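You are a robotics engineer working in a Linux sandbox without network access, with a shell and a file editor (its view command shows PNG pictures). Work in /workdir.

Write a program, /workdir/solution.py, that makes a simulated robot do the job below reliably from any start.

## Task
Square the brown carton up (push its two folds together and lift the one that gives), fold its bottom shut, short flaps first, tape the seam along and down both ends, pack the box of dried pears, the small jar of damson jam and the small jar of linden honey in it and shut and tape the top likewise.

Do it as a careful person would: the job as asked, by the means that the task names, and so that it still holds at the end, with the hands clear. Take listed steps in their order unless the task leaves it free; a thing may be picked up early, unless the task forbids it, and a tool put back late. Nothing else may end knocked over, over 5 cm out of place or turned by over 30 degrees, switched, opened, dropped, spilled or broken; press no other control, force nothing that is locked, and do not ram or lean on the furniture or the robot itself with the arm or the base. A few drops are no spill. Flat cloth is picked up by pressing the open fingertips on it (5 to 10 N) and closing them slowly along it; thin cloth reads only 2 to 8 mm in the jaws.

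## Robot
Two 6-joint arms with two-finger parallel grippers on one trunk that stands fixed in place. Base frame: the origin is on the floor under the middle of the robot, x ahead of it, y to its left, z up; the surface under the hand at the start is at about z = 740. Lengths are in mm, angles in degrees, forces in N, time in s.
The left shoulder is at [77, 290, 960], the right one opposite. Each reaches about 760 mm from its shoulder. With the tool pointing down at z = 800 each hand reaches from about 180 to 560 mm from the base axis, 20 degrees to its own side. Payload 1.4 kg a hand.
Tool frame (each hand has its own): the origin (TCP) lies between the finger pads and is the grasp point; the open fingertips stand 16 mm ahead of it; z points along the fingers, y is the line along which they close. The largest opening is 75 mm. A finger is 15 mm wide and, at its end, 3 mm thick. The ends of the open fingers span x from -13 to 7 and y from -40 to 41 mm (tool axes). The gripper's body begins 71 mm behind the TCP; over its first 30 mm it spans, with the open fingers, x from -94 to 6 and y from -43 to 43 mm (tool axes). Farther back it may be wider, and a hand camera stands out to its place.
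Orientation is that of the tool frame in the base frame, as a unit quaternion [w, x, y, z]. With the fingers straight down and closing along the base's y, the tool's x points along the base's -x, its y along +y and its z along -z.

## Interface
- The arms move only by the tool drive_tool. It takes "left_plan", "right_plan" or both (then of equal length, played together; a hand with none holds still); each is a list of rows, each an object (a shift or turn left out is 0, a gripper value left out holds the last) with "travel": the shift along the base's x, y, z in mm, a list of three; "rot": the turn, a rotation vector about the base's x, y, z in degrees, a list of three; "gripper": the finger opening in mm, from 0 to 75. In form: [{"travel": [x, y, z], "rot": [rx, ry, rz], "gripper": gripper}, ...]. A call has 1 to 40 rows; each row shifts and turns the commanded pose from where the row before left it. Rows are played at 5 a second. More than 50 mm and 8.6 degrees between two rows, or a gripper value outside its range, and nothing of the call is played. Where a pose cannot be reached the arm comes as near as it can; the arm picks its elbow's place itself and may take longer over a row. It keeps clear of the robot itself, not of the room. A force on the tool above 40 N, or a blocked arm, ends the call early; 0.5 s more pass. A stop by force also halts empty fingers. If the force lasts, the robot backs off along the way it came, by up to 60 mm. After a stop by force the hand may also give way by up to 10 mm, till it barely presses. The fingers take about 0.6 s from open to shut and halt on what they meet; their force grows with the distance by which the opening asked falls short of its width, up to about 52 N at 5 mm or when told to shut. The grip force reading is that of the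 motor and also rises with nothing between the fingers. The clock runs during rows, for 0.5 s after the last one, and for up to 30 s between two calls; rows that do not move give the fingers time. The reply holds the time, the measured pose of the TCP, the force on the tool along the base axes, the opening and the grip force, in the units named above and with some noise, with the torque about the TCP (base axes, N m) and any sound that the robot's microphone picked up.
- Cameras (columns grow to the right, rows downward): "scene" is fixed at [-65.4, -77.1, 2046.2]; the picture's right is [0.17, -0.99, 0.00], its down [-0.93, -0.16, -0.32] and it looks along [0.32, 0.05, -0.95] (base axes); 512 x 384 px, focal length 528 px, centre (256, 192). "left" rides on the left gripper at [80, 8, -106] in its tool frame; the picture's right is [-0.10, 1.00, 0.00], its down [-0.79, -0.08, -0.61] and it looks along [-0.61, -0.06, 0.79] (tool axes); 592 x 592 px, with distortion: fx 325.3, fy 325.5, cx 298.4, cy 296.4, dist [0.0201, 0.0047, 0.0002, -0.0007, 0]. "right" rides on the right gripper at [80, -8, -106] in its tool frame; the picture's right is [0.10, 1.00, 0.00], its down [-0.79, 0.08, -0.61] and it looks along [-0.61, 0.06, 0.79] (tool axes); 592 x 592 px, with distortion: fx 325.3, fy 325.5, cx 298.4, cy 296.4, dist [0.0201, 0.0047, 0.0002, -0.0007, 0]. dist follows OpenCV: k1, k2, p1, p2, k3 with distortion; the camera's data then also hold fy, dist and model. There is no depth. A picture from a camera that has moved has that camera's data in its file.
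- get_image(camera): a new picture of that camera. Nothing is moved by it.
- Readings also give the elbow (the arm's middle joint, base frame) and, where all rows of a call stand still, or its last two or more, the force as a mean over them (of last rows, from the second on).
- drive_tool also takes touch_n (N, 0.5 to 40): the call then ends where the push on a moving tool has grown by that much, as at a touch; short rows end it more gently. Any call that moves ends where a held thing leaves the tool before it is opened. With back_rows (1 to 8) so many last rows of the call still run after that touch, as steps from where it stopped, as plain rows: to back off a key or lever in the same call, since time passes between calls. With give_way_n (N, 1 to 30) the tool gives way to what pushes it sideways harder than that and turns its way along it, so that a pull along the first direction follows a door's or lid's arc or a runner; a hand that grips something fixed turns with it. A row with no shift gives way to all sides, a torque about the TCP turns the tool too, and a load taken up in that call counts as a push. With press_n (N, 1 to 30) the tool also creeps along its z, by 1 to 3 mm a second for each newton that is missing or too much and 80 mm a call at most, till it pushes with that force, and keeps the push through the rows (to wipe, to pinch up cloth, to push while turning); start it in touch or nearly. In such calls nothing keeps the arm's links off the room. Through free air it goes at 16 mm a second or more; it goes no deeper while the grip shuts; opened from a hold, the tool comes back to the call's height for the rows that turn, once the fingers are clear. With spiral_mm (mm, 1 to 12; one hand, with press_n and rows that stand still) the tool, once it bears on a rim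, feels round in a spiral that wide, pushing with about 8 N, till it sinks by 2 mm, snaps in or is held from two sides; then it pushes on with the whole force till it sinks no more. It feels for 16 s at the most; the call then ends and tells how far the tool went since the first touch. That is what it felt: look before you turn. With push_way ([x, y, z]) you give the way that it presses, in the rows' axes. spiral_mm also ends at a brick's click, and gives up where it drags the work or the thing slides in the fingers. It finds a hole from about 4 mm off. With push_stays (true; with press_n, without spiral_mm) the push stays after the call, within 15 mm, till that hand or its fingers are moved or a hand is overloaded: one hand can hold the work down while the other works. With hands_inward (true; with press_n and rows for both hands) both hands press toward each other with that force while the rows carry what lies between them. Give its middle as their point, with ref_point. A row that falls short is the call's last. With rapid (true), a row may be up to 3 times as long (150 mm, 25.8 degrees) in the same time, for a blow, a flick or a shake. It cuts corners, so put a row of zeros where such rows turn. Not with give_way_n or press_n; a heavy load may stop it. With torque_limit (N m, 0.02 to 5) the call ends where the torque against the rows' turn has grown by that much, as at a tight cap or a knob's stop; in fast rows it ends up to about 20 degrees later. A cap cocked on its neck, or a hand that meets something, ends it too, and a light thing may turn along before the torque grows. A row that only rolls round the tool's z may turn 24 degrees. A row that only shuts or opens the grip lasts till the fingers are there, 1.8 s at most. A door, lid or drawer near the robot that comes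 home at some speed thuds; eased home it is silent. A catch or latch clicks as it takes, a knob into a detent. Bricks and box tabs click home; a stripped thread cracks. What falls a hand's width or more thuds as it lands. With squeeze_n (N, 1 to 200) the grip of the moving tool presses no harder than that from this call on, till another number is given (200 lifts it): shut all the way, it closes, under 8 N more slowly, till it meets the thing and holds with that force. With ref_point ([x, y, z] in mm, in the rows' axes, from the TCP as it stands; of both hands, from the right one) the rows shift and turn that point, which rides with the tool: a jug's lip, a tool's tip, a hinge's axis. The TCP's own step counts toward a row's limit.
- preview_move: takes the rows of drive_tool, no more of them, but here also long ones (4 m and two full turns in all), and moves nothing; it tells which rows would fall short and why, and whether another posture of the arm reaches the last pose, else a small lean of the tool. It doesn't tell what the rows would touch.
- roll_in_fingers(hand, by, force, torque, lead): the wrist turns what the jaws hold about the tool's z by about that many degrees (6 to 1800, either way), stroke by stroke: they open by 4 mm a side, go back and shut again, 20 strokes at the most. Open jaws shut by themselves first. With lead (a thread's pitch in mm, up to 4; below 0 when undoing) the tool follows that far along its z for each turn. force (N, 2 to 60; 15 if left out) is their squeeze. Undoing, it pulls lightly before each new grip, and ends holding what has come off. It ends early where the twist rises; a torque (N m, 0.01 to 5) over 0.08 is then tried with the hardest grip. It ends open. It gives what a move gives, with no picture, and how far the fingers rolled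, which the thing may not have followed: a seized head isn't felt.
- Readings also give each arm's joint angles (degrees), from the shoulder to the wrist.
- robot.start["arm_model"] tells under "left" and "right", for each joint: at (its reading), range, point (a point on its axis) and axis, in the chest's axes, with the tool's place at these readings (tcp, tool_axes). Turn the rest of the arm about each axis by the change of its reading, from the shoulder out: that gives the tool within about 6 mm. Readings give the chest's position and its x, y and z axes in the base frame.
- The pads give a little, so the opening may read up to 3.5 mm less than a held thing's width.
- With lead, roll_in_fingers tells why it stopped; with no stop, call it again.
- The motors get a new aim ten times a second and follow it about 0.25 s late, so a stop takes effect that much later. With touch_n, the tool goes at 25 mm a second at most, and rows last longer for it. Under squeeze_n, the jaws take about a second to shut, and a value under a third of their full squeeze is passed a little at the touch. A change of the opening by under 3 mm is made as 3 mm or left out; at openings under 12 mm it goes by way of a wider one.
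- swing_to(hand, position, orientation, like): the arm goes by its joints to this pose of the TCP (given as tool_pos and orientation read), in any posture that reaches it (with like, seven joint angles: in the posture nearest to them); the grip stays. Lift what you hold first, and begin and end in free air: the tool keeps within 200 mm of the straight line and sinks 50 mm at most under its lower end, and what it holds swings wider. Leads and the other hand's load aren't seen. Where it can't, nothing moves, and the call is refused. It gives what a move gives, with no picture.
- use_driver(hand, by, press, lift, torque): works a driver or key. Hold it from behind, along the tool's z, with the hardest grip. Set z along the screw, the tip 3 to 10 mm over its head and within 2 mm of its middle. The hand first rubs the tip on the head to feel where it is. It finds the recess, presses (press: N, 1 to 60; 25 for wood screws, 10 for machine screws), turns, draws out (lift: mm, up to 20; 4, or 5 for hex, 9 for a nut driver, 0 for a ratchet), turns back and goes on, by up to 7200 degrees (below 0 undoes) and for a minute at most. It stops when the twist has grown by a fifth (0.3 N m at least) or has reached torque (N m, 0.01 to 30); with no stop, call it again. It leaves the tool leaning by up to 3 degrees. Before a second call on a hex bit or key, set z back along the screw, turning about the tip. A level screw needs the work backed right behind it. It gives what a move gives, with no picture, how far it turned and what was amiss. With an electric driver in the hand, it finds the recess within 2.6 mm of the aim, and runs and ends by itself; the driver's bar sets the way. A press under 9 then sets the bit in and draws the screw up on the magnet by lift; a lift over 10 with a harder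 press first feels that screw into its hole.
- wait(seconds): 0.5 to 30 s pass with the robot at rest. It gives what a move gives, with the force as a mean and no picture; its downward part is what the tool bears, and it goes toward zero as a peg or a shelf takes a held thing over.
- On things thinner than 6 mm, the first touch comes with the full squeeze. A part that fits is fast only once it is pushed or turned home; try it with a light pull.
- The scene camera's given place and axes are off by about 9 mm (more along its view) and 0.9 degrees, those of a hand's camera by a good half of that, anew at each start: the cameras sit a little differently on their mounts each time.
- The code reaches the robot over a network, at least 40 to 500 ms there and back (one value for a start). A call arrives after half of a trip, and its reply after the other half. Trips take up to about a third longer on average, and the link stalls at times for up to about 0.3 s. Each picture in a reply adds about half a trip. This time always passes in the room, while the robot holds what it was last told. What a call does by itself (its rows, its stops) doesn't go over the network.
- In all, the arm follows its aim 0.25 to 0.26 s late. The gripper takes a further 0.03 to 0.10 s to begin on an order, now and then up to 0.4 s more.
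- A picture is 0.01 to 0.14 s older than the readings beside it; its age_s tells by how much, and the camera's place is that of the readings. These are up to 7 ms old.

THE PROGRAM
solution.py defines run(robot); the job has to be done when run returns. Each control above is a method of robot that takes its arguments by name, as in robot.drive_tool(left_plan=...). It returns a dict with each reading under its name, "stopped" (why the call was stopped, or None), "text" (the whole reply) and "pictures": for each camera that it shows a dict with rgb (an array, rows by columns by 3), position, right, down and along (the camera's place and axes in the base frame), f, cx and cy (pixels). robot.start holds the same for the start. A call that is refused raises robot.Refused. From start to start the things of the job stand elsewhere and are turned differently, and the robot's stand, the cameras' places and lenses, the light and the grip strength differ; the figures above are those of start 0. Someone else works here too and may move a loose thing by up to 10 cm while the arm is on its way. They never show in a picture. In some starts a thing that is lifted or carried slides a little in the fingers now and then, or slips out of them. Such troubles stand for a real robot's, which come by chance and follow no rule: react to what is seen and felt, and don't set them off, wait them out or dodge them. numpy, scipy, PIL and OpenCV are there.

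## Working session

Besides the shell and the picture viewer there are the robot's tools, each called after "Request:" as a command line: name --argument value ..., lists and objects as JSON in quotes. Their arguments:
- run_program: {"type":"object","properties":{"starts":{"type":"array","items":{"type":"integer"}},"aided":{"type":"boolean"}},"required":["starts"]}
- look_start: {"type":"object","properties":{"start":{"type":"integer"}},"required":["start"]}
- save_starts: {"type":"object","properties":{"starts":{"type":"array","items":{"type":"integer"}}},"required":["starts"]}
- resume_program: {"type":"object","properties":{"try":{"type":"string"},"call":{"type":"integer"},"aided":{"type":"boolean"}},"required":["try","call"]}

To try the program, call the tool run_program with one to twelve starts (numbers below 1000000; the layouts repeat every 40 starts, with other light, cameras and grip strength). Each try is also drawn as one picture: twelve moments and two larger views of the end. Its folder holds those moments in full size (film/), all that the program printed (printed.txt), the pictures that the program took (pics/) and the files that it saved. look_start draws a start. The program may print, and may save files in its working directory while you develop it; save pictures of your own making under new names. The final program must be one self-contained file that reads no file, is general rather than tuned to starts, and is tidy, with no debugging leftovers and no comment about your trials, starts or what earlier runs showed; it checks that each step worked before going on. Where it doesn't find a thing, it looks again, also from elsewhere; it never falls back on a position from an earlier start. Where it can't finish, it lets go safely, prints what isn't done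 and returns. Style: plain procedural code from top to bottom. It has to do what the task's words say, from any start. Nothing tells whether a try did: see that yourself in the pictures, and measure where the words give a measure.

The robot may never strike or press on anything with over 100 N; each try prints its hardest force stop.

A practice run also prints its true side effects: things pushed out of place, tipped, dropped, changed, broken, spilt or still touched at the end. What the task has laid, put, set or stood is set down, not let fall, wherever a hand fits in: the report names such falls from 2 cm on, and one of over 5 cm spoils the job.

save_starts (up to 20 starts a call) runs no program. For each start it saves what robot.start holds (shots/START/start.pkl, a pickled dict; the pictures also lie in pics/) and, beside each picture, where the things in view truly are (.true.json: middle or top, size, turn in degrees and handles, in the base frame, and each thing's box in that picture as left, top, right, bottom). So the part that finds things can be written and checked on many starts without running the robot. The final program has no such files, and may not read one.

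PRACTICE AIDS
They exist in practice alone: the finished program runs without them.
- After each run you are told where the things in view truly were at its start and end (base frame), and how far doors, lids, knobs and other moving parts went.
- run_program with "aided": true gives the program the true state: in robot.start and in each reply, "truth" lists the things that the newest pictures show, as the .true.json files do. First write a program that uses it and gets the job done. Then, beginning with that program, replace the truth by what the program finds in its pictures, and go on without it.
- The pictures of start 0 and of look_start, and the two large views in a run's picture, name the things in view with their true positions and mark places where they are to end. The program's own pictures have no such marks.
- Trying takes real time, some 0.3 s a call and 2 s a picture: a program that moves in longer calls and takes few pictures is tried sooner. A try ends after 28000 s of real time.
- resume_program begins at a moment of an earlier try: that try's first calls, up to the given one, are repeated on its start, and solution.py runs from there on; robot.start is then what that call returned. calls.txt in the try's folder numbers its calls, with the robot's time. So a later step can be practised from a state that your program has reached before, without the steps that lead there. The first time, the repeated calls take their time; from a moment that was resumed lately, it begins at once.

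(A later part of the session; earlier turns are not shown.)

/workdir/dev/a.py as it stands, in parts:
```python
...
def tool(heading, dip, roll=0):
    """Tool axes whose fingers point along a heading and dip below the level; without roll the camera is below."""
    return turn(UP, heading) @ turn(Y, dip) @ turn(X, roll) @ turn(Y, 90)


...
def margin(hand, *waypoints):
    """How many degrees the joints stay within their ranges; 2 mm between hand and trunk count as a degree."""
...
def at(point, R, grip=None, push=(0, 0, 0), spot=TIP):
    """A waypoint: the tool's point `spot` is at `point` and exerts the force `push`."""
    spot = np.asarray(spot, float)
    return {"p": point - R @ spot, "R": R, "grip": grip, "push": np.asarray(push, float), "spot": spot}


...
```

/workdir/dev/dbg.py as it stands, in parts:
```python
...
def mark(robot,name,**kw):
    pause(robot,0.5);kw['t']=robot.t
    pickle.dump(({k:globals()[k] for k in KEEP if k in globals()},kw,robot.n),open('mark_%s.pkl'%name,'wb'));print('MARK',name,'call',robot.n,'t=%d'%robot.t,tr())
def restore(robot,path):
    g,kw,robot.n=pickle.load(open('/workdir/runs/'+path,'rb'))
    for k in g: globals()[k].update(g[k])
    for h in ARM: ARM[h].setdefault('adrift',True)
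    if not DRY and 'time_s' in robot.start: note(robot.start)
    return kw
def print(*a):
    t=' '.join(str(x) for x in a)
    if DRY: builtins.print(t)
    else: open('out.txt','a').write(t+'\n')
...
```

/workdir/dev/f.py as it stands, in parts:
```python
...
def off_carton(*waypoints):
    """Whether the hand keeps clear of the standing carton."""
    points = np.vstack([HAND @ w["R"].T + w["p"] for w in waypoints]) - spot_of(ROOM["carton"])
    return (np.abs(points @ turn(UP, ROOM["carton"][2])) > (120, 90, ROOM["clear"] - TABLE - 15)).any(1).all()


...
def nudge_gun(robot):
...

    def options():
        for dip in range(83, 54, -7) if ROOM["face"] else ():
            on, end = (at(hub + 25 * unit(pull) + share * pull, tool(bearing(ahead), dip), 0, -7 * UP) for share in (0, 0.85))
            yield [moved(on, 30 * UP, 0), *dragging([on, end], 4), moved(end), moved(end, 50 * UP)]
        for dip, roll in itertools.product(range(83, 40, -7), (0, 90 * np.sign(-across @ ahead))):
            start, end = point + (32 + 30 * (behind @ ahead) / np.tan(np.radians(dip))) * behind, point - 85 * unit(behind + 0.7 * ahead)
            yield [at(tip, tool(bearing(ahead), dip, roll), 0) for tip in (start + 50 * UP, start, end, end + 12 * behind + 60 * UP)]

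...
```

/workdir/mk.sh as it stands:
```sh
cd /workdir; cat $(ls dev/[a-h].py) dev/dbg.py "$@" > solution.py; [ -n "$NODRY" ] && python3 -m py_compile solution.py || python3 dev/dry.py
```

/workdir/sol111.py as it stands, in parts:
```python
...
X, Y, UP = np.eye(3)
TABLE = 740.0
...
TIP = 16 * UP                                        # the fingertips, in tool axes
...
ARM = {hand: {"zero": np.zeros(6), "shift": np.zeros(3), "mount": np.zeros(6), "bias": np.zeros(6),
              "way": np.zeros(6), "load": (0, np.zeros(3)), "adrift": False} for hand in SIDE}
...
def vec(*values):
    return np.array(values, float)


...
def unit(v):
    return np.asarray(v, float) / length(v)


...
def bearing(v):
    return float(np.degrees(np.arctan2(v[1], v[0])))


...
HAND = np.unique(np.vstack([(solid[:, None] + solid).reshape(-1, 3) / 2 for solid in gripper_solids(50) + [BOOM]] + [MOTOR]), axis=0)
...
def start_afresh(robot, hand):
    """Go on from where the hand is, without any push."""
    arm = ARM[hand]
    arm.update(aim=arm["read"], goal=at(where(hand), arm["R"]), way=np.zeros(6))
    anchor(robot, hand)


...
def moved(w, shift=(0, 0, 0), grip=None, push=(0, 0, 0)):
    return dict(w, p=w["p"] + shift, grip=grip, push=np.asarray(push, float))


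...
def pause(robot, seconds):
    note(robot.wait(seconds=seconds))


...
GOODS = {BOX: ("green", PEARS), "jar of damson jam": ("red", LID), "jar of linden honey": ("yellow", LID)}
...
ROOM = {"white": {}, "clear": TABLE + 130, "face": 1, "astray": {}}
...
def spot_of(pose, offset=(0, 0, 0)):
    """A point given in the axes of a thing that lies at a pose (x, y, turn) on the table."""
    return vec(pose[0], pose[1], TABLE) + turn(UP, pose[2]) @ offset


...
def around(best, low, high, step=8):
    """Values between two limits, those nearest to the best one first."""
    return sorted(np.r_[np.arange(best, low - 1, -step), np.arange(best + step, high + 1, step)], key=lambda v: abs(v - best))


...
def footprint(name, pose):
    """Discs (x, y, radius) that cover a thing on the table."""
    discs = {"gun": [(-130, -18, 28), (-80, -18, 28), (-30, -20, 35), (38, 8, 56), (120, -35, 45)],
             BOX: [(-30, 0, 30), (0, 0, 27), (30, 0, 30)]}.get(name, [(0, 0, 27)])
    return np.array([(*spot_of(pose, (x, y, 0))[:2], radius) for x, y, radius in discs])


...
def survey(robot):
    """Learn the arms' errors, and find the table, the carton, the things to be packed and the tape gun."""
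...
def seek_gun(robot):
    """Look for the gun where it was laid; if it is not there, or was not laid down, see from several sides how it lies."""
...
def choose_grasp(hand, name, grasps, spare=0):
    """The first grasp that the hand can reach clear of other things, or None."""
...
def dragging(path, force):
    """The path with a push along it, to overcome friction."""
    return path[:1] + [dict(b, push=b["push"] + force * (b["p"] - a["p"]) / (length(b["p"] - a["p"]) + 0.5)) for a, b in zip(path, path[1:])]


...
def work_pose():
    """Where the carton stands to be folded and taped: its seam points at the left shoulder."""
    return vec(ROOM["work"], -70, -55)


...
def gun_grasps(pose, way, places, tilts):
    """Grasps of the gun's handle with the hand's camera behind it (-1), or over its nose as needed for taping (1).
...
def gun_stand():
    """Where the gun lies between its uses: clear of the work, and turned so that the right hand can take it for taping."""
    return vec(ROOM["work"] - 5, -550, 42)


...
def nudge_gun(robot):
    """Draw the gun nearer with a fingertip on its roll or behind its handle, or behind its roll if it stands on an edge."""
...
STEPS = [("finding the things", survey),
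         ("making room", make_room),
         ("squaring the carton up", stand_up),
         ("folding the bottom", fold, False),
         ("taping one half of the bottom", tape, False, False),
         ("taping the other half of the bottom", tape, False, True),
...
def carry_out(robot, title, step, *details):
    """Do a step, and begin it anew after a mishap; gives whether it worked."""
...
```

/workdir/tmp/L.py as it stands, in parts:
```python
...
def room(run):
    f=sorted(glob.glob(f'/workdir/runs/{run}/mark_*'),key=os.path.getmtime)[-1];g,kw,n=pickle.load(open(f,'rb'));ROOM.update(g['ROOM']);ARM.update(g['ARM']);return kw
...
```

View /workdir/runs/111_start261/film.png

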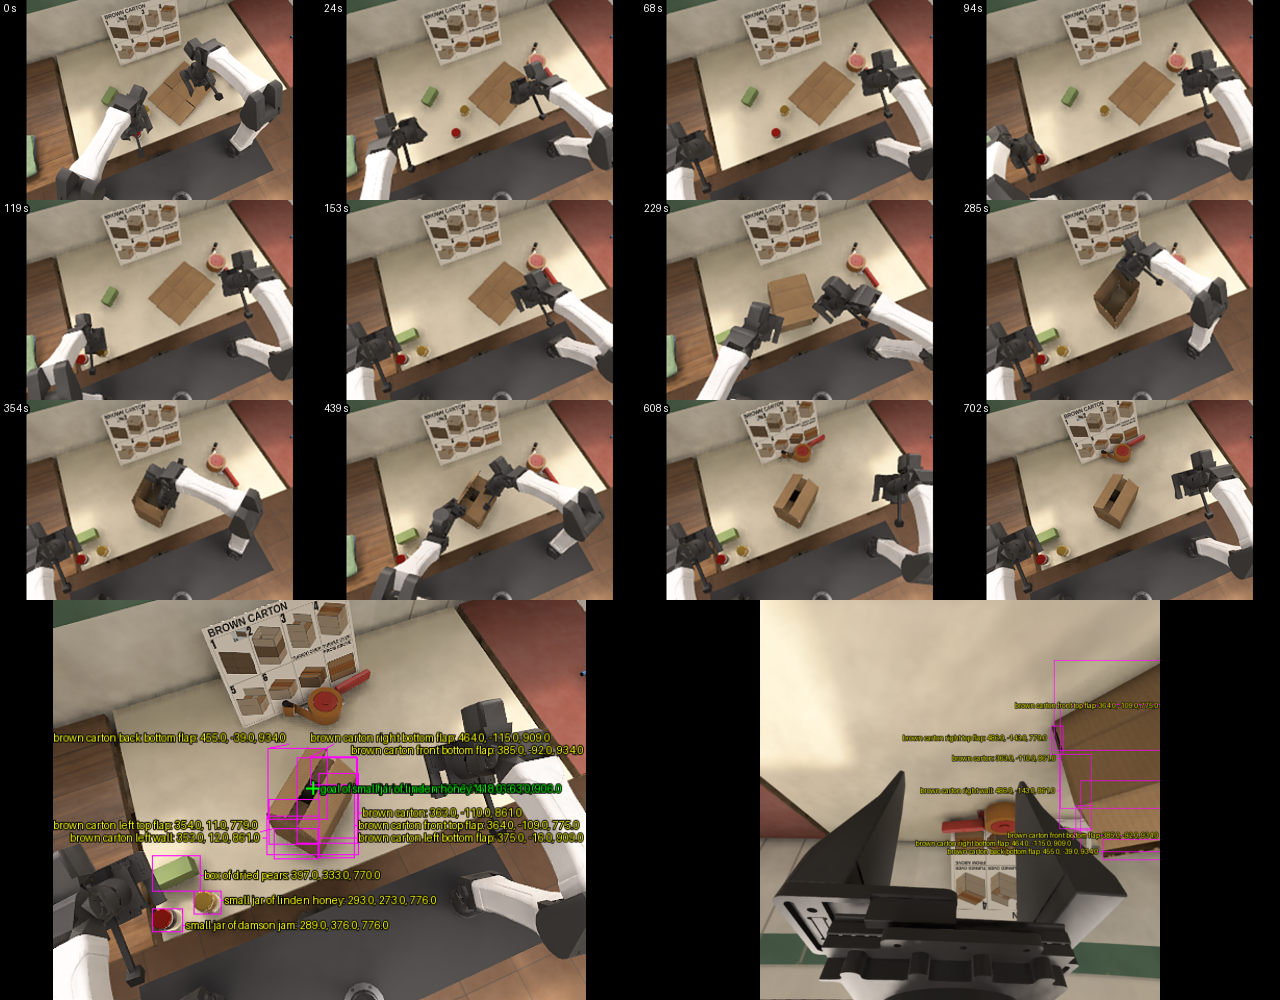

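```bash
cd /workdir && cat tmp/L.py | head -40; awk '/^def margin/,/^def start_afresh/' dev/a.py | head -60; grep -n "^ROLL\|^GUN" -A1 dev/c.py; awk '/^def find_fallen_gun/,/^def beside_gun/' dev/c.py | grep -v dbg; awk '{printf "%s %s|", $1, substr($4,1,1)}' runs/111_start261/calls.txt | tail -c 560
```

```text
# load dev modules for offline work:  from L import *
import os,glob,pickle,json,sys,time
for _f in 'abcdefgh':
    if os.path.exists(f'/workdir/dev/{_f}.py'): exec(compile(open(f'/workdir/dev/{_f}.py').read(),f'/workdir/dev/{_f}.py','exec'))
np.set_printoptions(precision=1,suppress=True,linewidth=170)
def shots(run):
    S=pickle.load(open(glob.glob(f'/workdir/runs/{run}')[0]+'/shots.pkl','rb'))
    for d in S:
        d['rgb']=cv2.imdecode(d.pop('png'),1);h,w=d['rgb'].shape[:2];d['open']=np.unpackbits(d['openp'])[:h*w].reshape(h,w)>0;d['maps']={}
    return S
def draw(view,solids,col=(0,255,0),im=None):
    im=view['rgb'][:,:,::-1].copy() if im is None else im
    for s in solids:
        p,d=pixels(view,s)
        if d.min()>10: cv2.polylines(im,[cv2.convexHull(np.int32(p*16))],True,col,1,cv2.LINE_AA,4)
    return im
def grid(ims,cols,scale=1,out='/workdir/tmp/m.png'):
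    ims=[cv2.resize(i if i.ndim==3 else cv2.cvtColor(i,8),None,fx=scale,fy=scale,interpolation=cv2.INTER_AREA if scale<1 else cv2.INTER_CUBIC) for i in ims]
    h=max(i.shape[0] for i in ims);w=max(i.shape[1] for i in ims)
    ims=[np.pad(i,((0,h-i.shape[0]),(0,w-i.shape[1]),(0,0))) for i in ims];ims+=[ims[0]*0]*(-len(ims)%cols)
    cv2.imwrite(out,np.vstack([np.hstack(ims[i:i+cols]) for i in range(0,len(ims),cols)]))
def text(im,t): im=np.ascontiguousarray(im);cv2.putText(im,str(t),(4,22),0,0.7,(0,255,255),2);return im
def surveyed(run):
    S=shots(run);ARM.update(S[min(13,len(S)-1)]['arm']);V=S[:12]
    for v in V: v['place'],v['axes']=camera_pose(v)
    return V,S[11]['truth']
def layout(s):
    T={}
    for c in('scene','left','right'):
        for t in json.load(open(f'/workdir/shots/{s}/pics/000_{c}.true.json'))['things']: T[t['name'].replace('brown carton ','')]=t
    return T
def surveyed(run,k=16):
    S=shots(run);ARM.update(S[min(k,len(S)-1)]['arm']);V=S[:16]
    L=pickle.load(open(glob.glob(f'/workdir/runs/{run}')[0]+'/log.pkl','rb'));ARM.update(L[-1][3])
    for v in V: v['place'],v['axes']=camera_pose(v)
    balance(V);return V,S
def room(run):
    f=sorted(glob.glob(f'/workdir/runs/{run}/mark_*'),key=os.path.getmtime)[-1];g,kw,n=pickle.load(open(f,'rb'));ROOM.update(g['ROOM']);ARM.update(g['ARM']);return kw
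def true_standing(T):
    a,b=vec(*T['brown carton']['centre']),vec(*T['back wall']['centre']);c=(a+b)/2;up=c[2]<830;k='top' if up else 'bottom'
def margin(hand, *waypoints):
    """How many degrees the joints stay within their ranges; 2 mm between hand and trunk count as a degree."""
    q = np.array([joints(hand, w) for w in waypoints]) - ARM[hand]["zero"]
    x, y, z = np.vstack([HAND @ w["R"].T + w["p"] for w in waypoints]).T
    chest = np.hypot((x - 155).clip(0), (np.abs(z - 867) - 28).clip(0)).min() - 14
    shoulder = np.sqrt((x - 60) ** 2 + (np.abs(y) - 300) ** 2 + (z - 990).clip(0) ** 2).min() - 70
    return min((q - JOINT_LOW).min(), (JOINT_HIGH - q).min(), chest / 2, shoulder / 2)


def note(reply):
    """Take in the readings of a reply."""
    for hand, arm in ARM.items():
        read = Rotation.from_quat(np.roll(reply[hand + "_orientation"], -1)).as_matrix()
        arm["read"] = (vec(*reply[hand + "_tool_pos"]), read)
        arm["motors"] = np.delete(vec(*reply[hand + "_joint angles"]), 2)
        arm["q"] = arm["motors"] + give(hand, arm["motors"], arm.get("goal"))[0] - PLAY * arm["way"]
        arm["p"], arm["R"] = true_pose(hand, arm["q"])
        arm["gap"] = reply[hand + "_opening"]
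        arm["force"] = vec(*reply[hand + "_wrist_force"])


def where(hand, spot=TIP):
    return ARM[hand]["p"] + ARM[hand]["R"] @ spot


def anchor(robot, hand):
    """Make the pose from which the robot counts its rows the one that is reckoned with here; a stop leaves it unknown."""
    arm = ARM[hand]
    try:
        reply = robot.swing_to(hand=hand, position=arm["aim"][0].tolist(), like=np.insert(arm["motors"], 2, 0).tolist(),
                               orientation=np.roll(Rotation.from_matrix(arm["aim"][1]).as_quat(), 1).tolist())
        note(reply)
        arm["adrift"] = bool(reply["stopped"])
    except robot.Refused:
        arm["adrift"] = True


def off_goal(hand):
    """How far the hand's working point is from where it was last sent."""
    goal = ARM[hand]["goal"]
    return where(hand, goal["spot"]) - goal["p"] - goal["R"] @ goal["spot"]


def start_afresh(robot, hand):
11:ROLL = vec(38, 7.5, 0)                                                                # the middle of the tape gun's roll
12:GUN = [block((-153, -23), (-29, -7), (14, 44)), drum(38, 53, 54) + ROLL]             # its red handle and hub
13-OVERTURNED = [block((-153, -30), (7, 29), (5, 35))]                                   # the handle is all that shows then
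def find_fallen_gun(views):
    """The pose of the gun that may lie on either side or on an edge; notes where its hub faces and where its parts are."""
    def match(pose, parts, hub_side):
        handle, roll, plate, *hubs = on_table(parts, pose)
        total = np.zeros(3)
        for view, (red, orange) in zip(views, images):
            behind = int((view["place"] - plate[0]) @ turn(UP, pose[2]) @ hub_side < 0)
            hub, tape, cover = outline(view, [hubs[behind]]), outline(view, [roll]), outline(view, [plate] * behind)
            for image, mask in ((red, hub | outline(view, [handle]) & ~tape), (orange, tape & ~hub)):
                total += np.array(cv2.mean(image, mask & ~cover)[:3]) * cv2.countNonZero(mask & ~cover)
        return total

    views, found = [against_table(view) for view in views], []
    images = [[standing_out(tint(view, colour), view["open"], size) for colour, size in (("red", 61), ("card", 121))] for view in views]
    grid = table_grid(TABLE)[::3, :180:3]
    grid = grid[grid[..., 0] < min(ROOM["back"] + 70, 720)][:, None]
    for roll, pitch in LIES:
        R = turn(Y, pitch) @ turn(X, roll)
        parts = [(part - 29 * UP) @ R.T for part in (GUN[0], drum(55, 4, 54) + ROLL, PLATE, GUN[1], GUN[1] - 50 * UP,
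                                                     block(range(-143, -30, 15), (-18,), (29,)), drum(46, 29, 29)[::10] + ROLL)]
        parts = [part - np.vstack(parts)[:, 2].min() * UP for part in parts]
        scores = np.zeros((36, len(grid)))
        for i, (view, pair), k in itertools.product(range(36), zip(views, images), (0, 1)):
            values, shown = sample(view, pair[k][..., 0], grid + parts[5 + k] @ turn(UP, -10 * i))
            scores[i] += (values * shown).sum(1)
        for i in np.argsort(-scores.max(1))[:3]:
            guess = vec(*grid[scores[i].argmax(), 0, :2], 10 * i)
            pose = climb(lambda x: match(x, parts[:5], R @ UP)[0], guess, (8, 8, 5), (1,))
            found.append((*match(pose, parts[:5], R @ UP), pose, (R @ UP, parts[1].mean(0), parts[5][2], np.vstack(parts))))
    _, matched, area, pose, lie = max(found, key=lambda option: option[0])
    if matched < 0.55 * area + 2000:
        return None
    ROOM.update(lie=lie, face=round(lie[0][2]))
    return vec(*pose[:2], wrap(pose[2]))


def beside_gun(grid):
d|271 d|272 g|273 d|274 g|275 d|276 g|277 d|278 d|279 s|280 w|281 w|282 s|283 d|284 d|285 d|286 w|287 s|288 d|289 d|290 w|291 g|292 d|293 w|294 g|295 d|296 w|297 g|298 d|299 w|300 g|301 d|302 w|303 g|304 w|305 s|306 d|307 d|308 d|309 w|310 s|311 d|312 d|313 d|314 d|315 w|316 g|317 d|318 w|319 g|320 d|321 w|322 g|323 d|324 w|325 g|326 d|327 w|328 g|329 w|330 s|331 d|332 d|333 d|334 w|335 s|336 d|337 d|338 d|339 d|340 w|341 g|342 d|343 w|344 g|345 d|346 w|347 g|348 d|349 w|350 g|351 d|352 w|353 g|354 w|355 s|356 d|357 d|358 d|359 w|360 s|361 d|362 d|363 d|
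```

```bash
cd /workdir && cat > dev/x4.py <<'E'
def main(robot):
    import glob
    if robot.start['time_s']==0: survey(robot);mark(robot,'c0');print(ROOM);return
    restore(robot,sorted(glob.glob('/workdir/runs/*start261/mark_c0.pkl'))[-1][14:])
    pause(robot,0.5)
    for h in ARM: start_afresh(robot,h)
    ROOM.update(zip(GOODS,(vec(397,333,94),vec(289,376,0),vec(293,273,0))));ROOM.update({'gun':gun_stand(),'carton':work_pose()});ROOM['astray']['gun']=True
    print(carry_out(robot,*STEPS[4]))
E
NODRY=1 ./mk.sh dev/x.py dev/x4.py; cd tmp; cat > t93.py <<'E'
from L import *
import L
room('*_start261'[:0]+sorted(glob.glob('../runs/*start261/mark_c0.pkl'))[-1].split('/')[2]);print({k:round(ROOM[k]) for k in('near','back','work')})
ROOM.update({n:None for n in GOODS});ROOM.update(carton=work_pose(),clear=TABLE+171+70)
L.follow_paths=lambda r,p,h:None
for face in (1,-1):
  ROOM['face']=face;print('face',face)
  for x in (560,610,660):
    for y in (-100,-200,-300,-400):
        o=''
        for yaw in range(-180,180,30):
            pose=ROOM['gun']=vec(x,y,yaw)
            if (footprint('gun',pose)@(1,0,1)).max()>ROOM['back']+45: o+=' ';continue
            ways=list(filter(off_carton,gun_grasps(pose,-1,(-60,-80,-100),around(15,-15,45,6))+gun_grasps(pose,1,(-52,-80),around(1,-23,13,6))))
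            if choose_grasp('right','gun',ways): o+='p';continue
            try: nudge_gun(None);o+='n'
            except Trouble: o+='X'
        print(x,y,o,end=' | ')
    print()
E
```

```text
(no output)
```

Request:
run_program --starts '[259,261]' --aided true

```text
start 259: the program ran to its end; ended at 83 s after 45 calls; force stops 0; side effects: none; picture: runs/112_start259/film.png
truly, at the start (base frame, mm): box of dried pears middle [540.0, 95.0, 770.0], turned -105.0 degrees; brown carton inside top [368.0, -215.0, 813.0], turned -100.0 degrees; small jar of damson jam middle [383.0, -42.0, 776.0], turned 65.0 degrees; small jar of linden honey middle [267.0, 50.0, 776.0], turned 132.0 degrees; brown carton back bottom flap middle [303.0, -345.0, 751.0], turned to 0.0 degrees (shut 90.0, open 0.0); brown carton front bottom flap middle [327.0, -208.0, 742.0], turned to 0.0 degrees (shut 90.0, open 0.0); brown carton left bottom flap middle [336.0, -178.0, 748.0], turned to 0.0 degrees (shut 90.0, open 0.0); brown carton back wall middle [389.0, -360.0, 751.0], turned to 178.0 degrees (shut 90.0, open 0.0); brown carton left wall middle [417.0, -193.0, 748.0], turned to 2.0 degrees (shut 90.0, open 0.0); folded green t-shirt middle [377.0, 640.0, 771.0], turned -89.0 degrees; brown carton left top flap middle [499.0, -207.0, 748.0], turned to 0.0 degrees (shut 90.0, open 0.0); brown carton back top flap middle [474.0, -375.0, 751.0], turned to 0.0 degrees (shut 90.0, open 0.0); brown carton front top flap middle [497.0, -237.0, 742.0], turned to 0.0 degrees (shut 90.0, open 0.0); folded blue t-shirt middle [380.0, 644.0, 750.0], turned -91.0 degrees; red tape gun middle [409.0, -576.0, 769.0], turned 10.0 degrees
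truly, at the end (base frame, mm): brown carton middle [412.0, -222.0, 742.0], turned -100.0 degrees; box of dried pears middle [540.0, 95.0, 770.0], turned -105.0 degrees; brown carton inside top [368.0, -215.0, 813.0], turned -100.0 degrees; small jar of damson jam middle [383.0, -42.0, 776.0], turned 65.0 degrees; small jar of linden honey middle [267.0, 50.0, 776.0], turned 132.0 degrees; brown carton back bottom flap middle [303.0, -345.0, 751.0], turned to 0.0 degrees (shut 90.0, open 0.0); brown carton back wall middle [389.0, -360.0, 751.0], turned to 178.0 degrees (shut 90.0, open 0.0); brown carton front bottom flap middle [327.0, -208.0, 742.0], turned to 0.0 degrees (shut 90.0, open 0.0); brown carton left bottom flap middle [336.0, -178.0, 748.0], turned to 0.0 degrees (shut 90.0, open 0.0); brown carton back top flap middle [474.0, -375.0, 751.0], turned to 0.0 degrees (shut 90.0, open 0.0); brown carton left wall middle [417.0, -193.0, 748.0], turned to 2.0 degrees (shut 90.0, open 0.0); brown carton front top flap middle [497.0, -237.0, 742.0], turned to 0.0 degrees (shut 90.0, open 0.0); brown carton left top flap middle [499.0, -207.0, 748.0], turned to 0.0 degrees (shut 90.0, open 0.0); red tape gun middle [409.0, -576.0, 769.0], turned 10.0 degrees; folded green t-shirt middle [377.0, 640.0, 771.0], turned -89.0 degrees; folded blue t-shirt middle [380.0, 644.0, 750.0], turned -91.0 degrees
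truly, parts that move: brown carton back bottom flap turns from 90 (shut) to 0 (open) degrees: 0 at the start, 0 to 0 on the way, 0 at the end; brown carton front bottom flap turns from 90 (shut) to 0 (open) degrees: 0 at the start, 0 to 0 on the way, 0 at the end; brown carton left bottom flap turns from 90 (shut) to 0 (open) degrees: 0 at the start, 0 to 0 on the way, 0 at the end; brown carton back wall turns from 90 (shut) to 0 (open) degrees: 178 at the start, 178 to 178 on the way, 178 at the end; brown carton left wall turns from 90 (shut) to 0 (open) degrees: 2 at the start, 2 to 2 on the way, 2 at the end; brown carton left top flap turns from 90 (shut) to 0 (open) degrees: 0 at the start, 0 to 0 on the way, 0 at the end; brown carton back top flap turns from 90 (shut) to 0 (open) degrees: 0 at the start, 0 to 0 on the way, 0 at the end; brown carton front top flap turns from 90 (shut) to 0 (open) degrees: 0 at the start, 0 to 0 on the way, 0 at the end

start 261: the program ran to its end; ended at 70 s after 42 calls; force stops 0; side effects: none; picture: runs/112_start261/film.png
truly, at the start (base frame, mm): brown carton middle [426.0, -177.0, 742.0], turned -63.0 degrees; box of dried pears middle [568.0, 161.0, 770.0], turned 134.0 degrees; brown carton inside top [387.0, -197.0, 813.0], turned -63.0 degrees; small jar of damson jam middle [315.0, 89.0, 776.0], turned 122.0 degrees; small jar of linden honey middle [414.0, 7.0, 776.0], turned -178.0 degrees; brown carton left bottom flap middle [339.0, -187.0, 748.0], turned to 0.0 degrees (shut 90.0, open 0.0); brown carton front bottom flap middle [349.0, -216.0, 742.0], turned to 0.0 degrees (shut 90.0, open 0.0); brown carton back bottom flap middle [412.0, -341.0, 751.0], turned to 0.0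 degrees (shut 90.0, open 0.0); brown carton left wall middle [413.0, -150.0, 748.0], turned to 2.0 degrees (shut 90.0, open 0.0); brown carton back wall middle [489.0, -302.0, 751.0], turned to 178.0 degrees (shut 90.0, open 0.0); brown carton left top flap middle [487.0, -113.0, 748.0], turned to 0.0 degrees (shut 90.0, open 0.0); brown carton front top flap middle [504.0, -138.0, 742.0], turned to 0.0 degrees (shut 90.0, open 0.0); brown carton back top flap middle [566.0, -263.0, 751.0], turned to 0.0 degrees (shut 90.0, open 0.0); red tape gun middle [512.0, -514.0, 769.0], turned 5.0 degrees
truly, at the end (base frame, mm): brown carton middle [426.0, -177.0, 742.0], turned -63.0 degrees; box of dried pears middle [568.0, 161.0, 770.0], turned 134.0 degrees; brown carton inside top [387.0, -197.0, 813.0], turned -63.0 degrees; small jar of damson jam middle [315.0, 89.0, 776.0], turned 122.0 degrees; small jar of linden honey middle [414.0, 7.0, 776.0], turned -178.0 degrees; brown carton back bottom flap middle [412.0, -341.0, 751.0], turned to 0.0 degrees (shut 90.0, open 0.0); brown carton front bottom flap middle [349.0, -216.0, 742.0], turned to 0.0 degrees (shut 90.0, open 0.0); brown carton left bottom flap middle [339.0, -187.0, 748.0], turned to 0.0 degrees (shut 90.0, open 0.0); brown carton back wall middle [489.0, -302.0, 751.0], turned to 178.0 degrees (shut 90.0, open 0.0); brown carton left wall middle [413.0, -150.0, 748.0], turned to 2.0 degrees (shut 90.0, open 0.0); brown carton back top flap middle [566.0, -263.0, 751.0], turned to 0.0 degrees (shut 90.0, open 0.0); red tape gun middle [512.0, -514.0, 769.0], turned 5.0 degrees; brown carton front top flap middle [504.0, -138.0, 742.0], turned to 0.0 degrees (shut 90.0, open 0.0); brown carton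 left top flap middle [487.0, -113.0, 748.0], turned to 0.0 degrees (shut 90.0, open 0.0); folded green t-shirt middle [427.0, 690.0, 771.0], turned -89.0 degrees
truly, parts that move: brown carton left bottom flap turns from 90 (shut) to 0 (open) degrees: 0 at the start, 0 to 0 on the way, 0 at the end; brown carton front bottom flap turns from 90 (shut) to 0 (open) degrees: 0 at the start, 0 to 0 on the way, 0 at the end; brown carton back bottom flap turns from 90 (shut) to 0 (open) degrees: 0 at the start, 0 to 0 on the way, 0 at the end; brown carton left wall turns from 90 (shut) to 0 (open) degrees: 2 at the start, 2 to 2 on the way, 2 at the end; brown carton back wall turns from 90 (shut) to 0 (open) degrees: 178 at the start, 178 to 178 on the way, 178 at the end; brown carton left top flap turns from 90 (shut) to 0 (open) degrees: 0 at the start, 0 to 0 on the way, 0 at the end; brown carton front top flap turns from 90 (shut) to 0 (open) degrees: 0 at the start, 0 to 0 on the way, 0 at the end; brown carton back top flap turns from 90 (shut) to 0 (open) degrees: 0 at the start, 0 to 0 on the way, 0 at the end
```

```bash
cd /workdir/tmp && python3 t93.py; python3 - <<'E'
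from PIL import Image
import glob
F=sorted(glob.glob('/workdir/runs/111_start261/pics/*png'),key=lambda f:int(f.split('/')[-1].split('_')[0]))[-5:]
W=Image.new('RGB',(1200,400))
for i,f in enumerate(F[:3]): W.paste(Image.open(f).resize((400,400)),(i*400,0))
W.save('/workdir/tmp/m.png');print(F)
E
```

```text
{'near': 140, 'back': 743, 'work': 415}
face 1
560 -100 nnnnnnnnnpnn | 560 -200 npnnnnnppppn | 560 -300 pppppppppppp | 560 -400 pppppppppppp | 
610 -100 nnnnnnnnpnnn | 610 -200 nnnnnnnppnnn | 610 -300 nnnnpppppnnn | 610 -400 nnpnppppnnnn | 
660 -100   nnn    nn  | 660 -200   nnn    nn  | 660 -300   nnp    nn  | 660 -400   nnp    nn  | 
face -1
560 -100 nnnnnnnnnpnn | 560 -200 pppnnnnnpppp | 560 -300 pppppnpppppp | 560 -400 pppppppppppp | 
610 -100 nnnnnnnnnnnn | 610 -200 nnnnnnnppnnn | 610 -300 nnnnpnpppnnn | 610 -400 nnnnpppppnnn | 
660 -100   nnn    nn  | 660 -200   nnn    nn  | 660 -300   nnn    nn  | 660 -400   nnp    nn  | 
['/workdir/runs/111_start261/pics/388_right.png', '/workdir/runs/111_start261/pics/391_right.png', '/workdir/runs/111_start261/pics/394_right.png', '/workdir/runs/111_start261/pics/398_right.png', '/workdir/runs/111_start261/pics/401_right.png']
```

Request:
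resume_program --try "111_start261" --call 288 --aided true

```text
start 261: the program ran to its end; ended at 747 s after 103 calls; force stops 0; side effects: none; picture: runs/113_start261/film.png
truly, at the start (base frame, mm): brown carton middle [426.0, -177.0, 742.0], turned -63.0 degrees; box of dried pears middle [568.0, 161.0, 770.0], turned 134.0 degrees; brown carton inside top [387.0, -197.0, 813.0], turned -63.0 degrees; small jar of damson jam middle [315.0, 89.0, 776.0], turned 122.0 degrees; small jar of linden honey middle [414.0, 7.0, 776.0], turned -178.0 degrees; brown carton left bottom flap middle [339.0, -187.0, 748.0], turned to 0.0 degrees (shut 90.0, open 0.0); brown carton front bottom flap middle [349.0, -216.0, 742.0], turned to 0.0 degrees (shut 90.0, open 0.0); brown carton back bottom flap middle [412.0, -341.0, 751.0], turned to 0.0 degrees (shut 90.0, open 0.0); brown carton left wall middle [413.0, -150.0, 748.0], turned to 2.0 degrees (shut 90.0, open 0.0); brown carton back wall middle [489.0, -302.0, 751.0], turned to 178.0 degrees (shut 90.0, open 0.0); brown carton left top flap middle [487.0, -113.0, 748.0], turned to 0.0 degrees (shut 90.0, open 0.0); brown carton front top flap middle [504.0, -138.0, 742.0], turned to 0.0 degrees (shut 90.0, open 0.0); brown carton back top flap middle [566.0, -263.0, 751.0], turned to 0.0 degrees (shut 90.0, open 0.0); red tape gun middle [512.0, -514.0, 769.0], turned 5.0 degrees
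truly, at the end (base frame, mm): brown carton middle [363.0, -110.0, 861.0], turned -49.0 degrees; box of dried pears middle [397.0, 333.0, 770.0], turned 94.0 degrees; brown carton inside top [418.0, -63.0, 906.0], turned -49.0 degrees; small jar of damson jam middle [289.0, 376.0, 776.0], turned -179.0 degrees; small jar of linden honey middle [293.0, 273.0, 776.0], turned -144.0 degrees; brown carton front bottom flap middle [385.0, -92.0, 934.0], turned to 52.8 degrees (shut 90.0, open 0.0); brown carton right bottom flap middle [464.0, -115.0, 909.0], turned to 88.6 degrees (shut 90.0, open 0.0); brown carton right wall middle [486.0, -143.0, 861.0], turned to 87.6 degrees (shut 90.0, open 0.0); brown carton front top flap middle [364.0, -109.0, 775.0], turned to 1.3 degrees (shut 90.0, open 0.0); brown carton left bottom flap middle [375.0, -16.0, 909.0], turned to 88.6 degrees (shut 90.0, open 0.0); brown carton back bottom flap middle [455.0, -39.0, 934.0], turned to 52.1 degrees (shut 90.0, open 0.0); brown carton right top flap middle [486.0, -143.0, 779.0], turned to -0.3 degrees (shut 90.0, open 0.0); brown carton left wall middle [353.0, 12.0, 861.0], turned to 87.6 degrees (shut 90.0, open 0.0); brown carton back wall middle [476.0, -21.0, 861.0], turned to 92.4 degrees (shut 90.0, open 0.0); brown carton left top flap middle [354.0, 11.0, 779.0], turned to 1.2 degrees (shut 90.0, open 0.0); brown carton back top flap middle [475.0, -21.0, 775.0], turned to 1.0 degrees (shut 90.0, open 0.0)
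truly, parts that move: brown carton left bottom flap turns from 90 (shut) to 0 (open) degrees: 0 at the start, -0.9 to 111.3 on the way, 88.6 at the end; brown carton front bottom flap turns from 90 (shut) to 0 (open) degrees: 0 at the start, -1.9 to 90.3 on the way, 52.8 at the end; brown carton back bottom flap turns from 90 (shut) to 0 (open) degrees: 0 at the start, -8.4 to 90.3 on the way, 52.1 at the end; brown carton left wall turns from 90 (shut) to 0 (open) degrees: 2 at the start, 2 to 135 on the way, 87.6 at the end; brown carton back wall turns from 90 (shut) to 0 (open) degrees: 178 at the start, 45 to 178 on the way, 92.4 at the end; brown carton left top flap turns from 90 (shut) to 0 (open) degrees: 0 at the start, 0 to 3.9 on the way, 1.2 at the end; brown carton front top flap turns from 90 (shut) to 0 (open) degrees: 0 at the start, -0.5 to 3.5 on the way, 1.3 at the end; brown carton back top flap turns from 90 (shut) to 0 (open) degrees: 0 at the start, -1 to 2.2 on the way, 1 at the end
```

```bash
cd /workdir; cut -c1-200 runs/113_start261/out.txt | head -40
```

```text
60 fallen [10135, 5399, 823, 2304, 3304] ('0.90', 19782, array([ 738.1, -259.2,  102.9]), array([0., 0., 1.])) [[749.0, -258.0, 769.0], 102.0, 0]
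Trouble in taping one half of the bottom: the right hand finds no way to its work.
60 tape line 1907 move_gun line 1801 nudge_gun line 1738 first_fit line 880 L e0,1,0 F0,0,-1 g75 R e4,3,3 F1,-2,2 g75 C[363, -110, 861] y-49 t90 Kb52 fb52 lb88 lw87
85 fallen [10179, 5615, 844, 2468, 4195] ('0.90', 19855, array([ 739.1, -258.5,  102.1]), array([0., 0., 1.])) [[749.0, -258.0, 769.0], 102.0, 0]
Trouble in taping one half of the bottom: the right hand finds no way to its work.
85 tape line 1907 move_gun line 1801 nudge_gun line 1738 first_fit line 880 L e0,0,-1 F2,1,2 g75 R e4,3,2 F2,-2,2 g75 C[363, -110, 861] y-49 t90 Kb52 fb52 lb88 lw87
110 fallen [10204, 5604, 869, 1358, 4164] ('0.90', 19837, array([ 739. , -259.1,  102.6]), array([0., 0., 1.])) [[749.0, -258.0, 769.0], 102.0, 0]
Trouble in taping one half of the bottom: the right hand finds no way to its work.
110 tape line 1907 move_gun line 1801 nudge_gun line 1738 first_fit line 880 L e0,-2,-1 F1,0,1 g75 R e2,0,3 F1,-1,2 g75 C[363, -110, 861] y-49 t90 Kb52 fb52 lb88 lw87
135 fallen [10187, 5453, 798, 4122, 4162] ('0.90', 19808, array([ 738.8, -258.9,  102. ]), array([0., 0., 1.])) [[749.0, -258.0, 769.0], 102.0, 0]
Trouble in taping one half of the bottom: the right hand finds no way to its work.
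135 tape line 1907 move_gun line 1801 nudge_gun line 1738 first_fit line 880 L e-2,0,-1 F1,1,2 g75 R e3,3,2 F1,-2,3 g75 C[363, -110, 861] y-49 t90 Kb52 fb52 lb88 lw87
False
END call 145 t=746 cpu=29
```

```bash
cd /workdir/tmp && cat > t94.py <<'E'
from L import *
room('112_start261')
for z in (29,55):
  for roll in (0,90):
    print(z,roll,[(dip,max([x for x in range(560,860,5) if margin('right',at(vec(x,-280,TABLE+z),tool(0,dip,roll),0))>3],default=0)) for dip in (76,62,55,48,41,34,27,20)])
E
python3 t94.py; cd ..; awk '/^def tool/,/^def [a-z_]*\(.*XXX/' dev/a.py | head -8; awk '/^def at\(/,/^def raised/' dev/[ad].py | head -24; awk '/^def first_fit/,/^def [g-z]/' dev/d.py | head -16; awk '/^def grip\(/,/^def [a-fh-z]/' dev/a.py
```

```text
29 0 [(76, 605), (62, 670), (55, 700), (48, 730), (41, 755), (34, 780), (27, 795), (20, 810)]
29 90 [(76, 650), (62, 710), (55, 735), (48, 760), (41, 785), (34, 800), (27, 815), (20, 820)]
55 0 [(76, 600), (62, 665), (55, 695), (48, 725), (41, 755), (34, 780), (27, 800), (20, 815)]
55 90 [(76, 645), (62, 705), (55, 735), (48, 760), (41, 785), (34, 800), (27, 815), (20, 825)]
def tool(heading, dip, roll=0):
    """Tool axes whose fingers point along a heading and dip below the level; without roll the camera is below."""
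    return turn(UP, heading) @ turn(Y, dip) @ turn(X, roll) @ turn(Y, 90)


def frame(z, x):
    """Tool axes with z as given and x as near as possible to the given x."""
    z = unit(z)
def at(point, R, grip=None, push=(0, 0, 0), spot=TIP):
    """A waypoint: the tool's point `spot` is at `point` and exerts the force `push`."""
    spot = np.asarray(spot, float)
    return {"p": point - R @ spot, "R": R, "grip": grip, "push": np.asarray(push, float), "spot": spot}


def moved(w, shift=(0, 0, 0), grip=None, push=(0, 0, 0)):
    return dict(w, p=w["p"] + shift, grip=grip, push=np.asarray(push, float))


def between(a, b, t):
    spot = b["spot"]
    return at((1 - t) * (a["p"] + a["R"] @ spot) + t * (b["p"] + b["R"] @ spot),
              twist(t * turn_between(a["R"], b["R"])) @ a["R"], b["grip"], (1 - t) * a["push"] + t * b["push"], spot)


def swing(hand, w, start=None):
    """Waypoints that lead to w with all joints turning evenly."""
    a, b = joints(hand, start or ARM[hand]["goal"]), joints(hand, w)
    n = int(np.abs(b - a).max() / 15) + 1
    return [at(*true_pose(hand, a + (b - a) * i / n), w["grip"], spot=(0, 0, 0)) for i in range(1, n)] + [w]


def play(robot, aims):
def first_fit(hand, options, need=6):
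    """The first of some lists of waypoints that the hand reaches with room to spare, else the best of them."""
    best = None
    for option in options:
        spare = margin(hand, *option)
        if spare > need:
            return option
        if best is None or spare > best[0]:
            best = (spare, option)
    if best is None or best[0] < -3:
        raise Trouble("the %s hand finds no way to its work" % hand)
    return best[1]


def raised(hand, w, height, grip=None):
def grip(robot, hand, opening, squeeze=200):
    """Move the fingers alone; gives the opening that they come to."""
    note(robot.drive_tool(**{hand + "_plan": [{"gripper": float(opening)}] * 4}, squeeze_n=squeeze))
    return ARM[hand]["gap"]


def pause(robot, seconds):
```

```bash
cd /workdir && python3 - <<'E'
f='dev/f.py';s=open(f).read()
old='''        for dip in range(83, 54, -7) if ROOM["face"] else ():
            on, end = (at(hub + 25 * unit(pull) + share * pull, tool(bearing(ahead), dip), 0, -7 * UP) for share in (0, 0.85))
'''
new='''        for dip in range(83, 26, -7) if ROOM["face"] else ():
            on, end = (at(hub + 25 * unit(pull) + share * pull, tool(bearing(ahead), max(dip, 75 * share)), 0, -7 * UP) for share in (0, 0.85))
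'''
assert old in s;open(f,'w').write(s.replace(old,new))
f='dev/x4.py';s=open(f).read();open(f,'w').write(s.replace("print(carry_out(robot,*STEPS[4]))","ROOM['clear']=TABLE+241;print(carry_out(robot,'gun',move_gun,gun_stand()))"))
E
NODRY=1 ./mk.sh dev/x.py dev/x4.py
```

```text
(no output)
```

Request:
resume_program --try "111_start261" --call 288 --aided true

```text
start 261: the program ran to its end; ended at 966 s after 180 calls; force stops 0; side effects: none; picture: runs/114_start261/film.png
truly, at the start (base frame, mm): brown carton middle [426.0, -177.0, 742.0], turned -63.0 degrees; box of dried pears middle [568.0, 161.0, 770.0], turned 134.0 degrees; brown carton inside top [387.0, -197.0, 813.0], turned -63.0 degrees; small jar of damson jam middle [315.0, 89.0, 776.0], turned 122.0 degrees; small jar of linden honey middle [414.0, 7.0, 776.0], turned -178.0 degrees; brown carton left bottom flap middle [339.0, -187.0, 748.0], turned to 0.0 degrees (shut 90.0, open 0.0); brown carton front bottom flap middle [349.0, -216.0, 742.0], turned to 0.0 degrees (shut 90.0, open 0.0); brown carton back bottom flap middle [412.0, -341.0, 751.0], turned to 0.0 degrees (shut 90.0, open 0.0); brown carton left wall middle [413.0, -150.0, 748.0], turned to 2.0 degrees (shut 90.0, open 0.0); brown carton back wall middle [489.0, -302.0, 751.0], turned to 178.0 degrees (shut 90.0, open 0.0); brown carton left top flap middle [487.0, -113.0, 748.0], turned to 0.0 degrees (shut 90.0, open 0.0); brown carton front top flap middle [504.0, -138.0, 742.0], turned to 0.0 degrees (shut 90.0, open 0.0); brown carton back top flap middle [566.0, -263.0, 751.0], turned to 0.0 degrees (shut 90.0, open 0.0); red tape gun middle [512.0, -514.0, 769.0], turned 5.0 degrees
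truly, at the end (base frame, mm): brown carton middle [363.0, -110.0, 861.0], turned -49.0 degrees; box of dried pears middle [397.0, 333.0, 770.0], turned 94.0 degrees; brown carton inside top [418.0, -63.0, 906.0], turned -49.0 degrees; small jar of damson jam middle [289.0, 376.0, 776.0], turned -179.0 degrees; small jar of linden honey middle [293.0, 273.0, 776.0], turned -144.0 degrees; red tape gun middle [416.0, -552.0, 769.0], turned 41.0 degrees; brown carton left wall middle [353.0, 12.0, 861.0], turned to 87.6 degrees (shut 90.0, open 0.0); brown carton left bottom flap middle [375.0, -16.0, 909.0], turned to 88.6 degrees (shut 90.0, open 0.0); brown carton left top flap middle [354.0, 11.0, 779.0], turned to 1.2 degrees (shut 90.0, open 0.0); brown carton front bottom flap middle [385.0, -92.0, 934.0], turned to 52.8 degrees (shut 90.0, open 0.0); brown carton right bottom flap middle [464.0, -115.0, 909.0], turned to 88.6 degrees (shut 90.0, open 0.0); brown carton back bottom flap middle [455.0, -39.0, 934.0], turned to 52.1 degrees (shut 90.0, open 0.0); brown carton front top flap middle [364.0, -109.0, 775.0], turned to 1.3 degrees (shut 90.0, open 0.0); brown carton back wall middle [476.0, -21.0, 861.0], turned to 92.4 degrees (shut 90.0, open 0.0); folded green t-shirt middle [427.0, 690.0, 771.0], turned -89.0 degrees
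truly, parts that move: brown carton left bottom flap turns from 90 (shut) to 0 (open) degrees: 0 at the start, 0 to 88.6 on the way, 88.6 at the end; brown carton front bottom flap turns from 90 (shut) to 0 (open) degrees: 0 at the start, 0 to 52.8 on the way, 52.8 at the end; brown carton back bottom flap turns from 90 (shut) to 0 (open) degrees: 0 at the start, 0 to 52.1 on the way, 52.1 at the end; brown carton left wall turns from 90 (shut) to 0 (open) degrees: 2 at the start, 2 to 87.6 on the way, 87.6 at the end; brown carton back wall turns from 90 (shut) to 0 (open) degrees: 178 at the start, 92.4 to 178 on the way, 92.4 at the end; brown carton left top flap turns from 90 (shut) to 0 (open) degrees: 0 at the start, 0 to 1.2 on the way, 1.2 at the end; brown carton front top flap turns from 90 (shut) to 0 (open) degrees: 0 at the start, 0 to 1.3 on the way, 1.3 at the end; brown carton back top flap turns from 90 (shut) to 0 (open) degrees: 0 at the start, 0 to 1 on the way, 1 at the end
```

```bash
cd /workdir; cut -c1-200 runs/114_start261/out.txt | head -20
```

```text
60 fallen [10121, 5397, 810, 2442, 3258] ('0.90', 19684, array([ 738.7, -258.5,  102.5]), array([0., 0., 1.])) [[749.0, -258.0, 769.0], 102.0, 0]
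81 fallen [10399, 5474, 838, 2347, 3179] ('0.90', 20312, array([ 732.4, -262. ,  102. ]), array([0., 0., 1.])) [[742.0, -262.0, 769.0], 102.0, 0]
100 fallen [10854, 5012, 1109, 1372, 2153] ('0.89', 21601, array([ 716.6, -267.8,  112. ]), array([0., 0., 1.])) [[727.0, -268.0, 769.0], 111.0, 0]
118 fallen [11008, 4881, 1167, 1282, 1998] ('0.89', 22001, array([ 709.9, -271.1,  114.1]), array([0., 0., 1.])) [[720.0, -271.0, 769.0], 113.0, 0]
137 fallen [11275, 4628, 1188, 1262, 2147] ('0.89', 22512, array([ 702.7, -273.6,  118.4]), array([0., 0., 1.])) [[712.0, -273.0, 769.0], 118.0, 0]
157 fallen [11545, 4478, 1300, 1458, 2376] ('0.89', 23020, array([ 694.4, -277.7,  121.6]), array([0., 0., 1.])) [[704.0, -277.0, 769.0], 121.0, 0]
178 fallen [11981, 4637, 1431, 1628, 2708] ('0.89', 23910, array([ 683.6, -281.7,  124.9]), array([0., 0., 1.])) [[693.0, -281.0, 769.0], 126.0, 0]
198 fallen [28479, 10408, 7378, 2347, 5412] ('0.89', 65673, array([ 507.7, -406.1,  156.4]), array([0., 0., 1.])) [[509.0, -404.0, 769.0], 156.0, 0]
210 pick gun [ 505. -407.  156.] err [-3.  -1.5]
True
END call 222 t=965 cpu=54
```

```bash
cd /workdir && python3 - <<'E'
f='dev/f.py';s=open(f).read()
a=s.index('        for dip in range(83, 26, -7) if');b=s.index('            yield [moved(on, 30 * UP, 0), *dragging([on, end], 4)')
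new='''        # A steep finger takes the roll along by its rubber; a flat one reaches farther but has to hook over a rim.
        holds = [(hub + 25 * unit(pull), dip, 0) for dip in (83, 76, 69, 62)] + [
            (rim, dip, roll) for dip in (48, 41, 34, 27, 22) for roll in (0, 90, -90)
            for rim in (hub + 69 * ahead - 10 * UP, spot_of(pose, (-45, -18 * ROOM["face"], 30)) + 24 * behind)[:1 + (behind @ ahead > 0.8)]]
        for spot, *posture in holds + [(hub + 25 * unit(pull), 45, 0)] if ROOM["face"] else ():
            on, end = (at(spot + share * pull, tool(bearing(ahead), *posture), 0, -7 * UP) for share in (0, 0.85 if posture[0] > 60 else 0.5))
'''
open(f,'w').write(s[:a]+new+s[b:])
E
cd tmp; cat > t93.py <<'E'
from L import *
import L
room('112_start261')
ROOM.update({n:None for n in GOODS});ROOM.update(carton=work_pose(),clear=TABLE+171+70)
P=[];L.follow_paths=lambda r,p,h:P.append(p['right'])
for face in (1,):
  ROOM['face']=face
  for x in (640,680,710,740,770):
    for y in (-260,-450):
        o=''
        for yaw in range(-170,180,45):
            pose=ROOM['gun']=vec(x,y,yaw)
            try: nudge_gun(None);w=P[-1][1];z=(w['p']+w['R']@TIP)[2]-TABLE;o+=' %s%2d%s'%({55:'t',45:'r',30:'h',15:'b'}[round(z)],np.degrees(np.arcsin(-w['R'][2,2]))+.5,'/' if abs(w['R'][2,1])>.1 else ' ')+('!' if not off_carton(*P[-1]) else ' ')+('v' if min((HAND@w['R'].T+w['p'])[:,2].min() for w in P[-1])<TABLE+10 else ' ')
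            except Trouble: o+='  XX   '
        print(x,y,o)
E
python3 t93.py
```

```text
640 -260  t76    t69    t62    t62    t62    t62    t69    t76   
640 -450  t69    t69    t62    r41/   r48/   t62    t69    t76   
680 -260  t69    t62    h48    r41/   r34/   r41/   t62    t69   
680 -450  t62    h48    h48    r27/   r34/   h48    t62    t62   
710 -260  t62    r41/   h48    r27/   r22/   r34/   h48/   t62   
710 -450  r41/   h48/   h48    b69/ v t45    h48/   r41/   r48/  
740 -260  r41/   r34/   h48/   b55/ v b62/!v b41/ v r34/   r41/  
740 -450  r34/   h41/ v h48/   b62/ v b55/ v h41/ v r34/   r34/  
770 -260  r27/   r22/   h41/ v b48/ v b55/ v  XX    h22/ v r27/  
770 -450  r22/   h27/ v h41/ v b48/ v b48/ v h27/ v t45    r27/  
```

```bash
cd /workdir && python3 - <<'E'
f='dev/f.py';s=open(f).read()
a=s.index('\n    def options():\n        # A steep');b=s.index('            yield [moved(on, 30 * UP, 0), *dragging([on, end], 4)')
new='''    # A steep finger takes the roll along by its rubber; a flat one reaches farther but has to hook over a rim.
    rims = [hub + 69 * ahead - 10 * UP, spot_of(pose, (-45, -18 * ROOM["face"], 30)) + 24 * behind][:1 + (behind @ ahead > 0.8)]
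    holds = [(dip, 0, hub + 25 * unit(pull)) for dip in (83, 76, 69, 62)] + list(itertools.product(range(52, 20, -6), (90, -90), rims))

    def options():
        for dip, roll, spot in holds if ROOM["face"] else ():
            on, end = (at(spot + share * pull, tool(bearing(ahead), dip, roll), 0, -7 * UP) for share in (0, 0.5 if roll else 0.85))
'''
s=s[:a]+new+s[b:].replace('moved(on, 30 * UP, 0)','moved(on, 35 * UP, 0)',1)
open(f,'w').write(s)
f='dev/x4.py';s=open(f).read();open(f,'w').write(s+'''    import inspect
    src=open('/workdir/dev/f.py').read();src=src[src.index('def nudge_gun'):src.index('def tip_gun')]
    exec(src.replace('(83, 76, 69, 62)','()').replace('[:1 + (behind @ ahead > 0.8)]','[1:]').replace('range(52, 20, -6)','(40,34)'),globals())
    print(carry_out(robot,'gun',move_gun,vec(570,-380,-95)));nudge_gun(robot);seek_gun(robot)
''')
E
NODRY=1 ./mk.sh dev/x.py dev/x4.py
```

```text
(no output)
```

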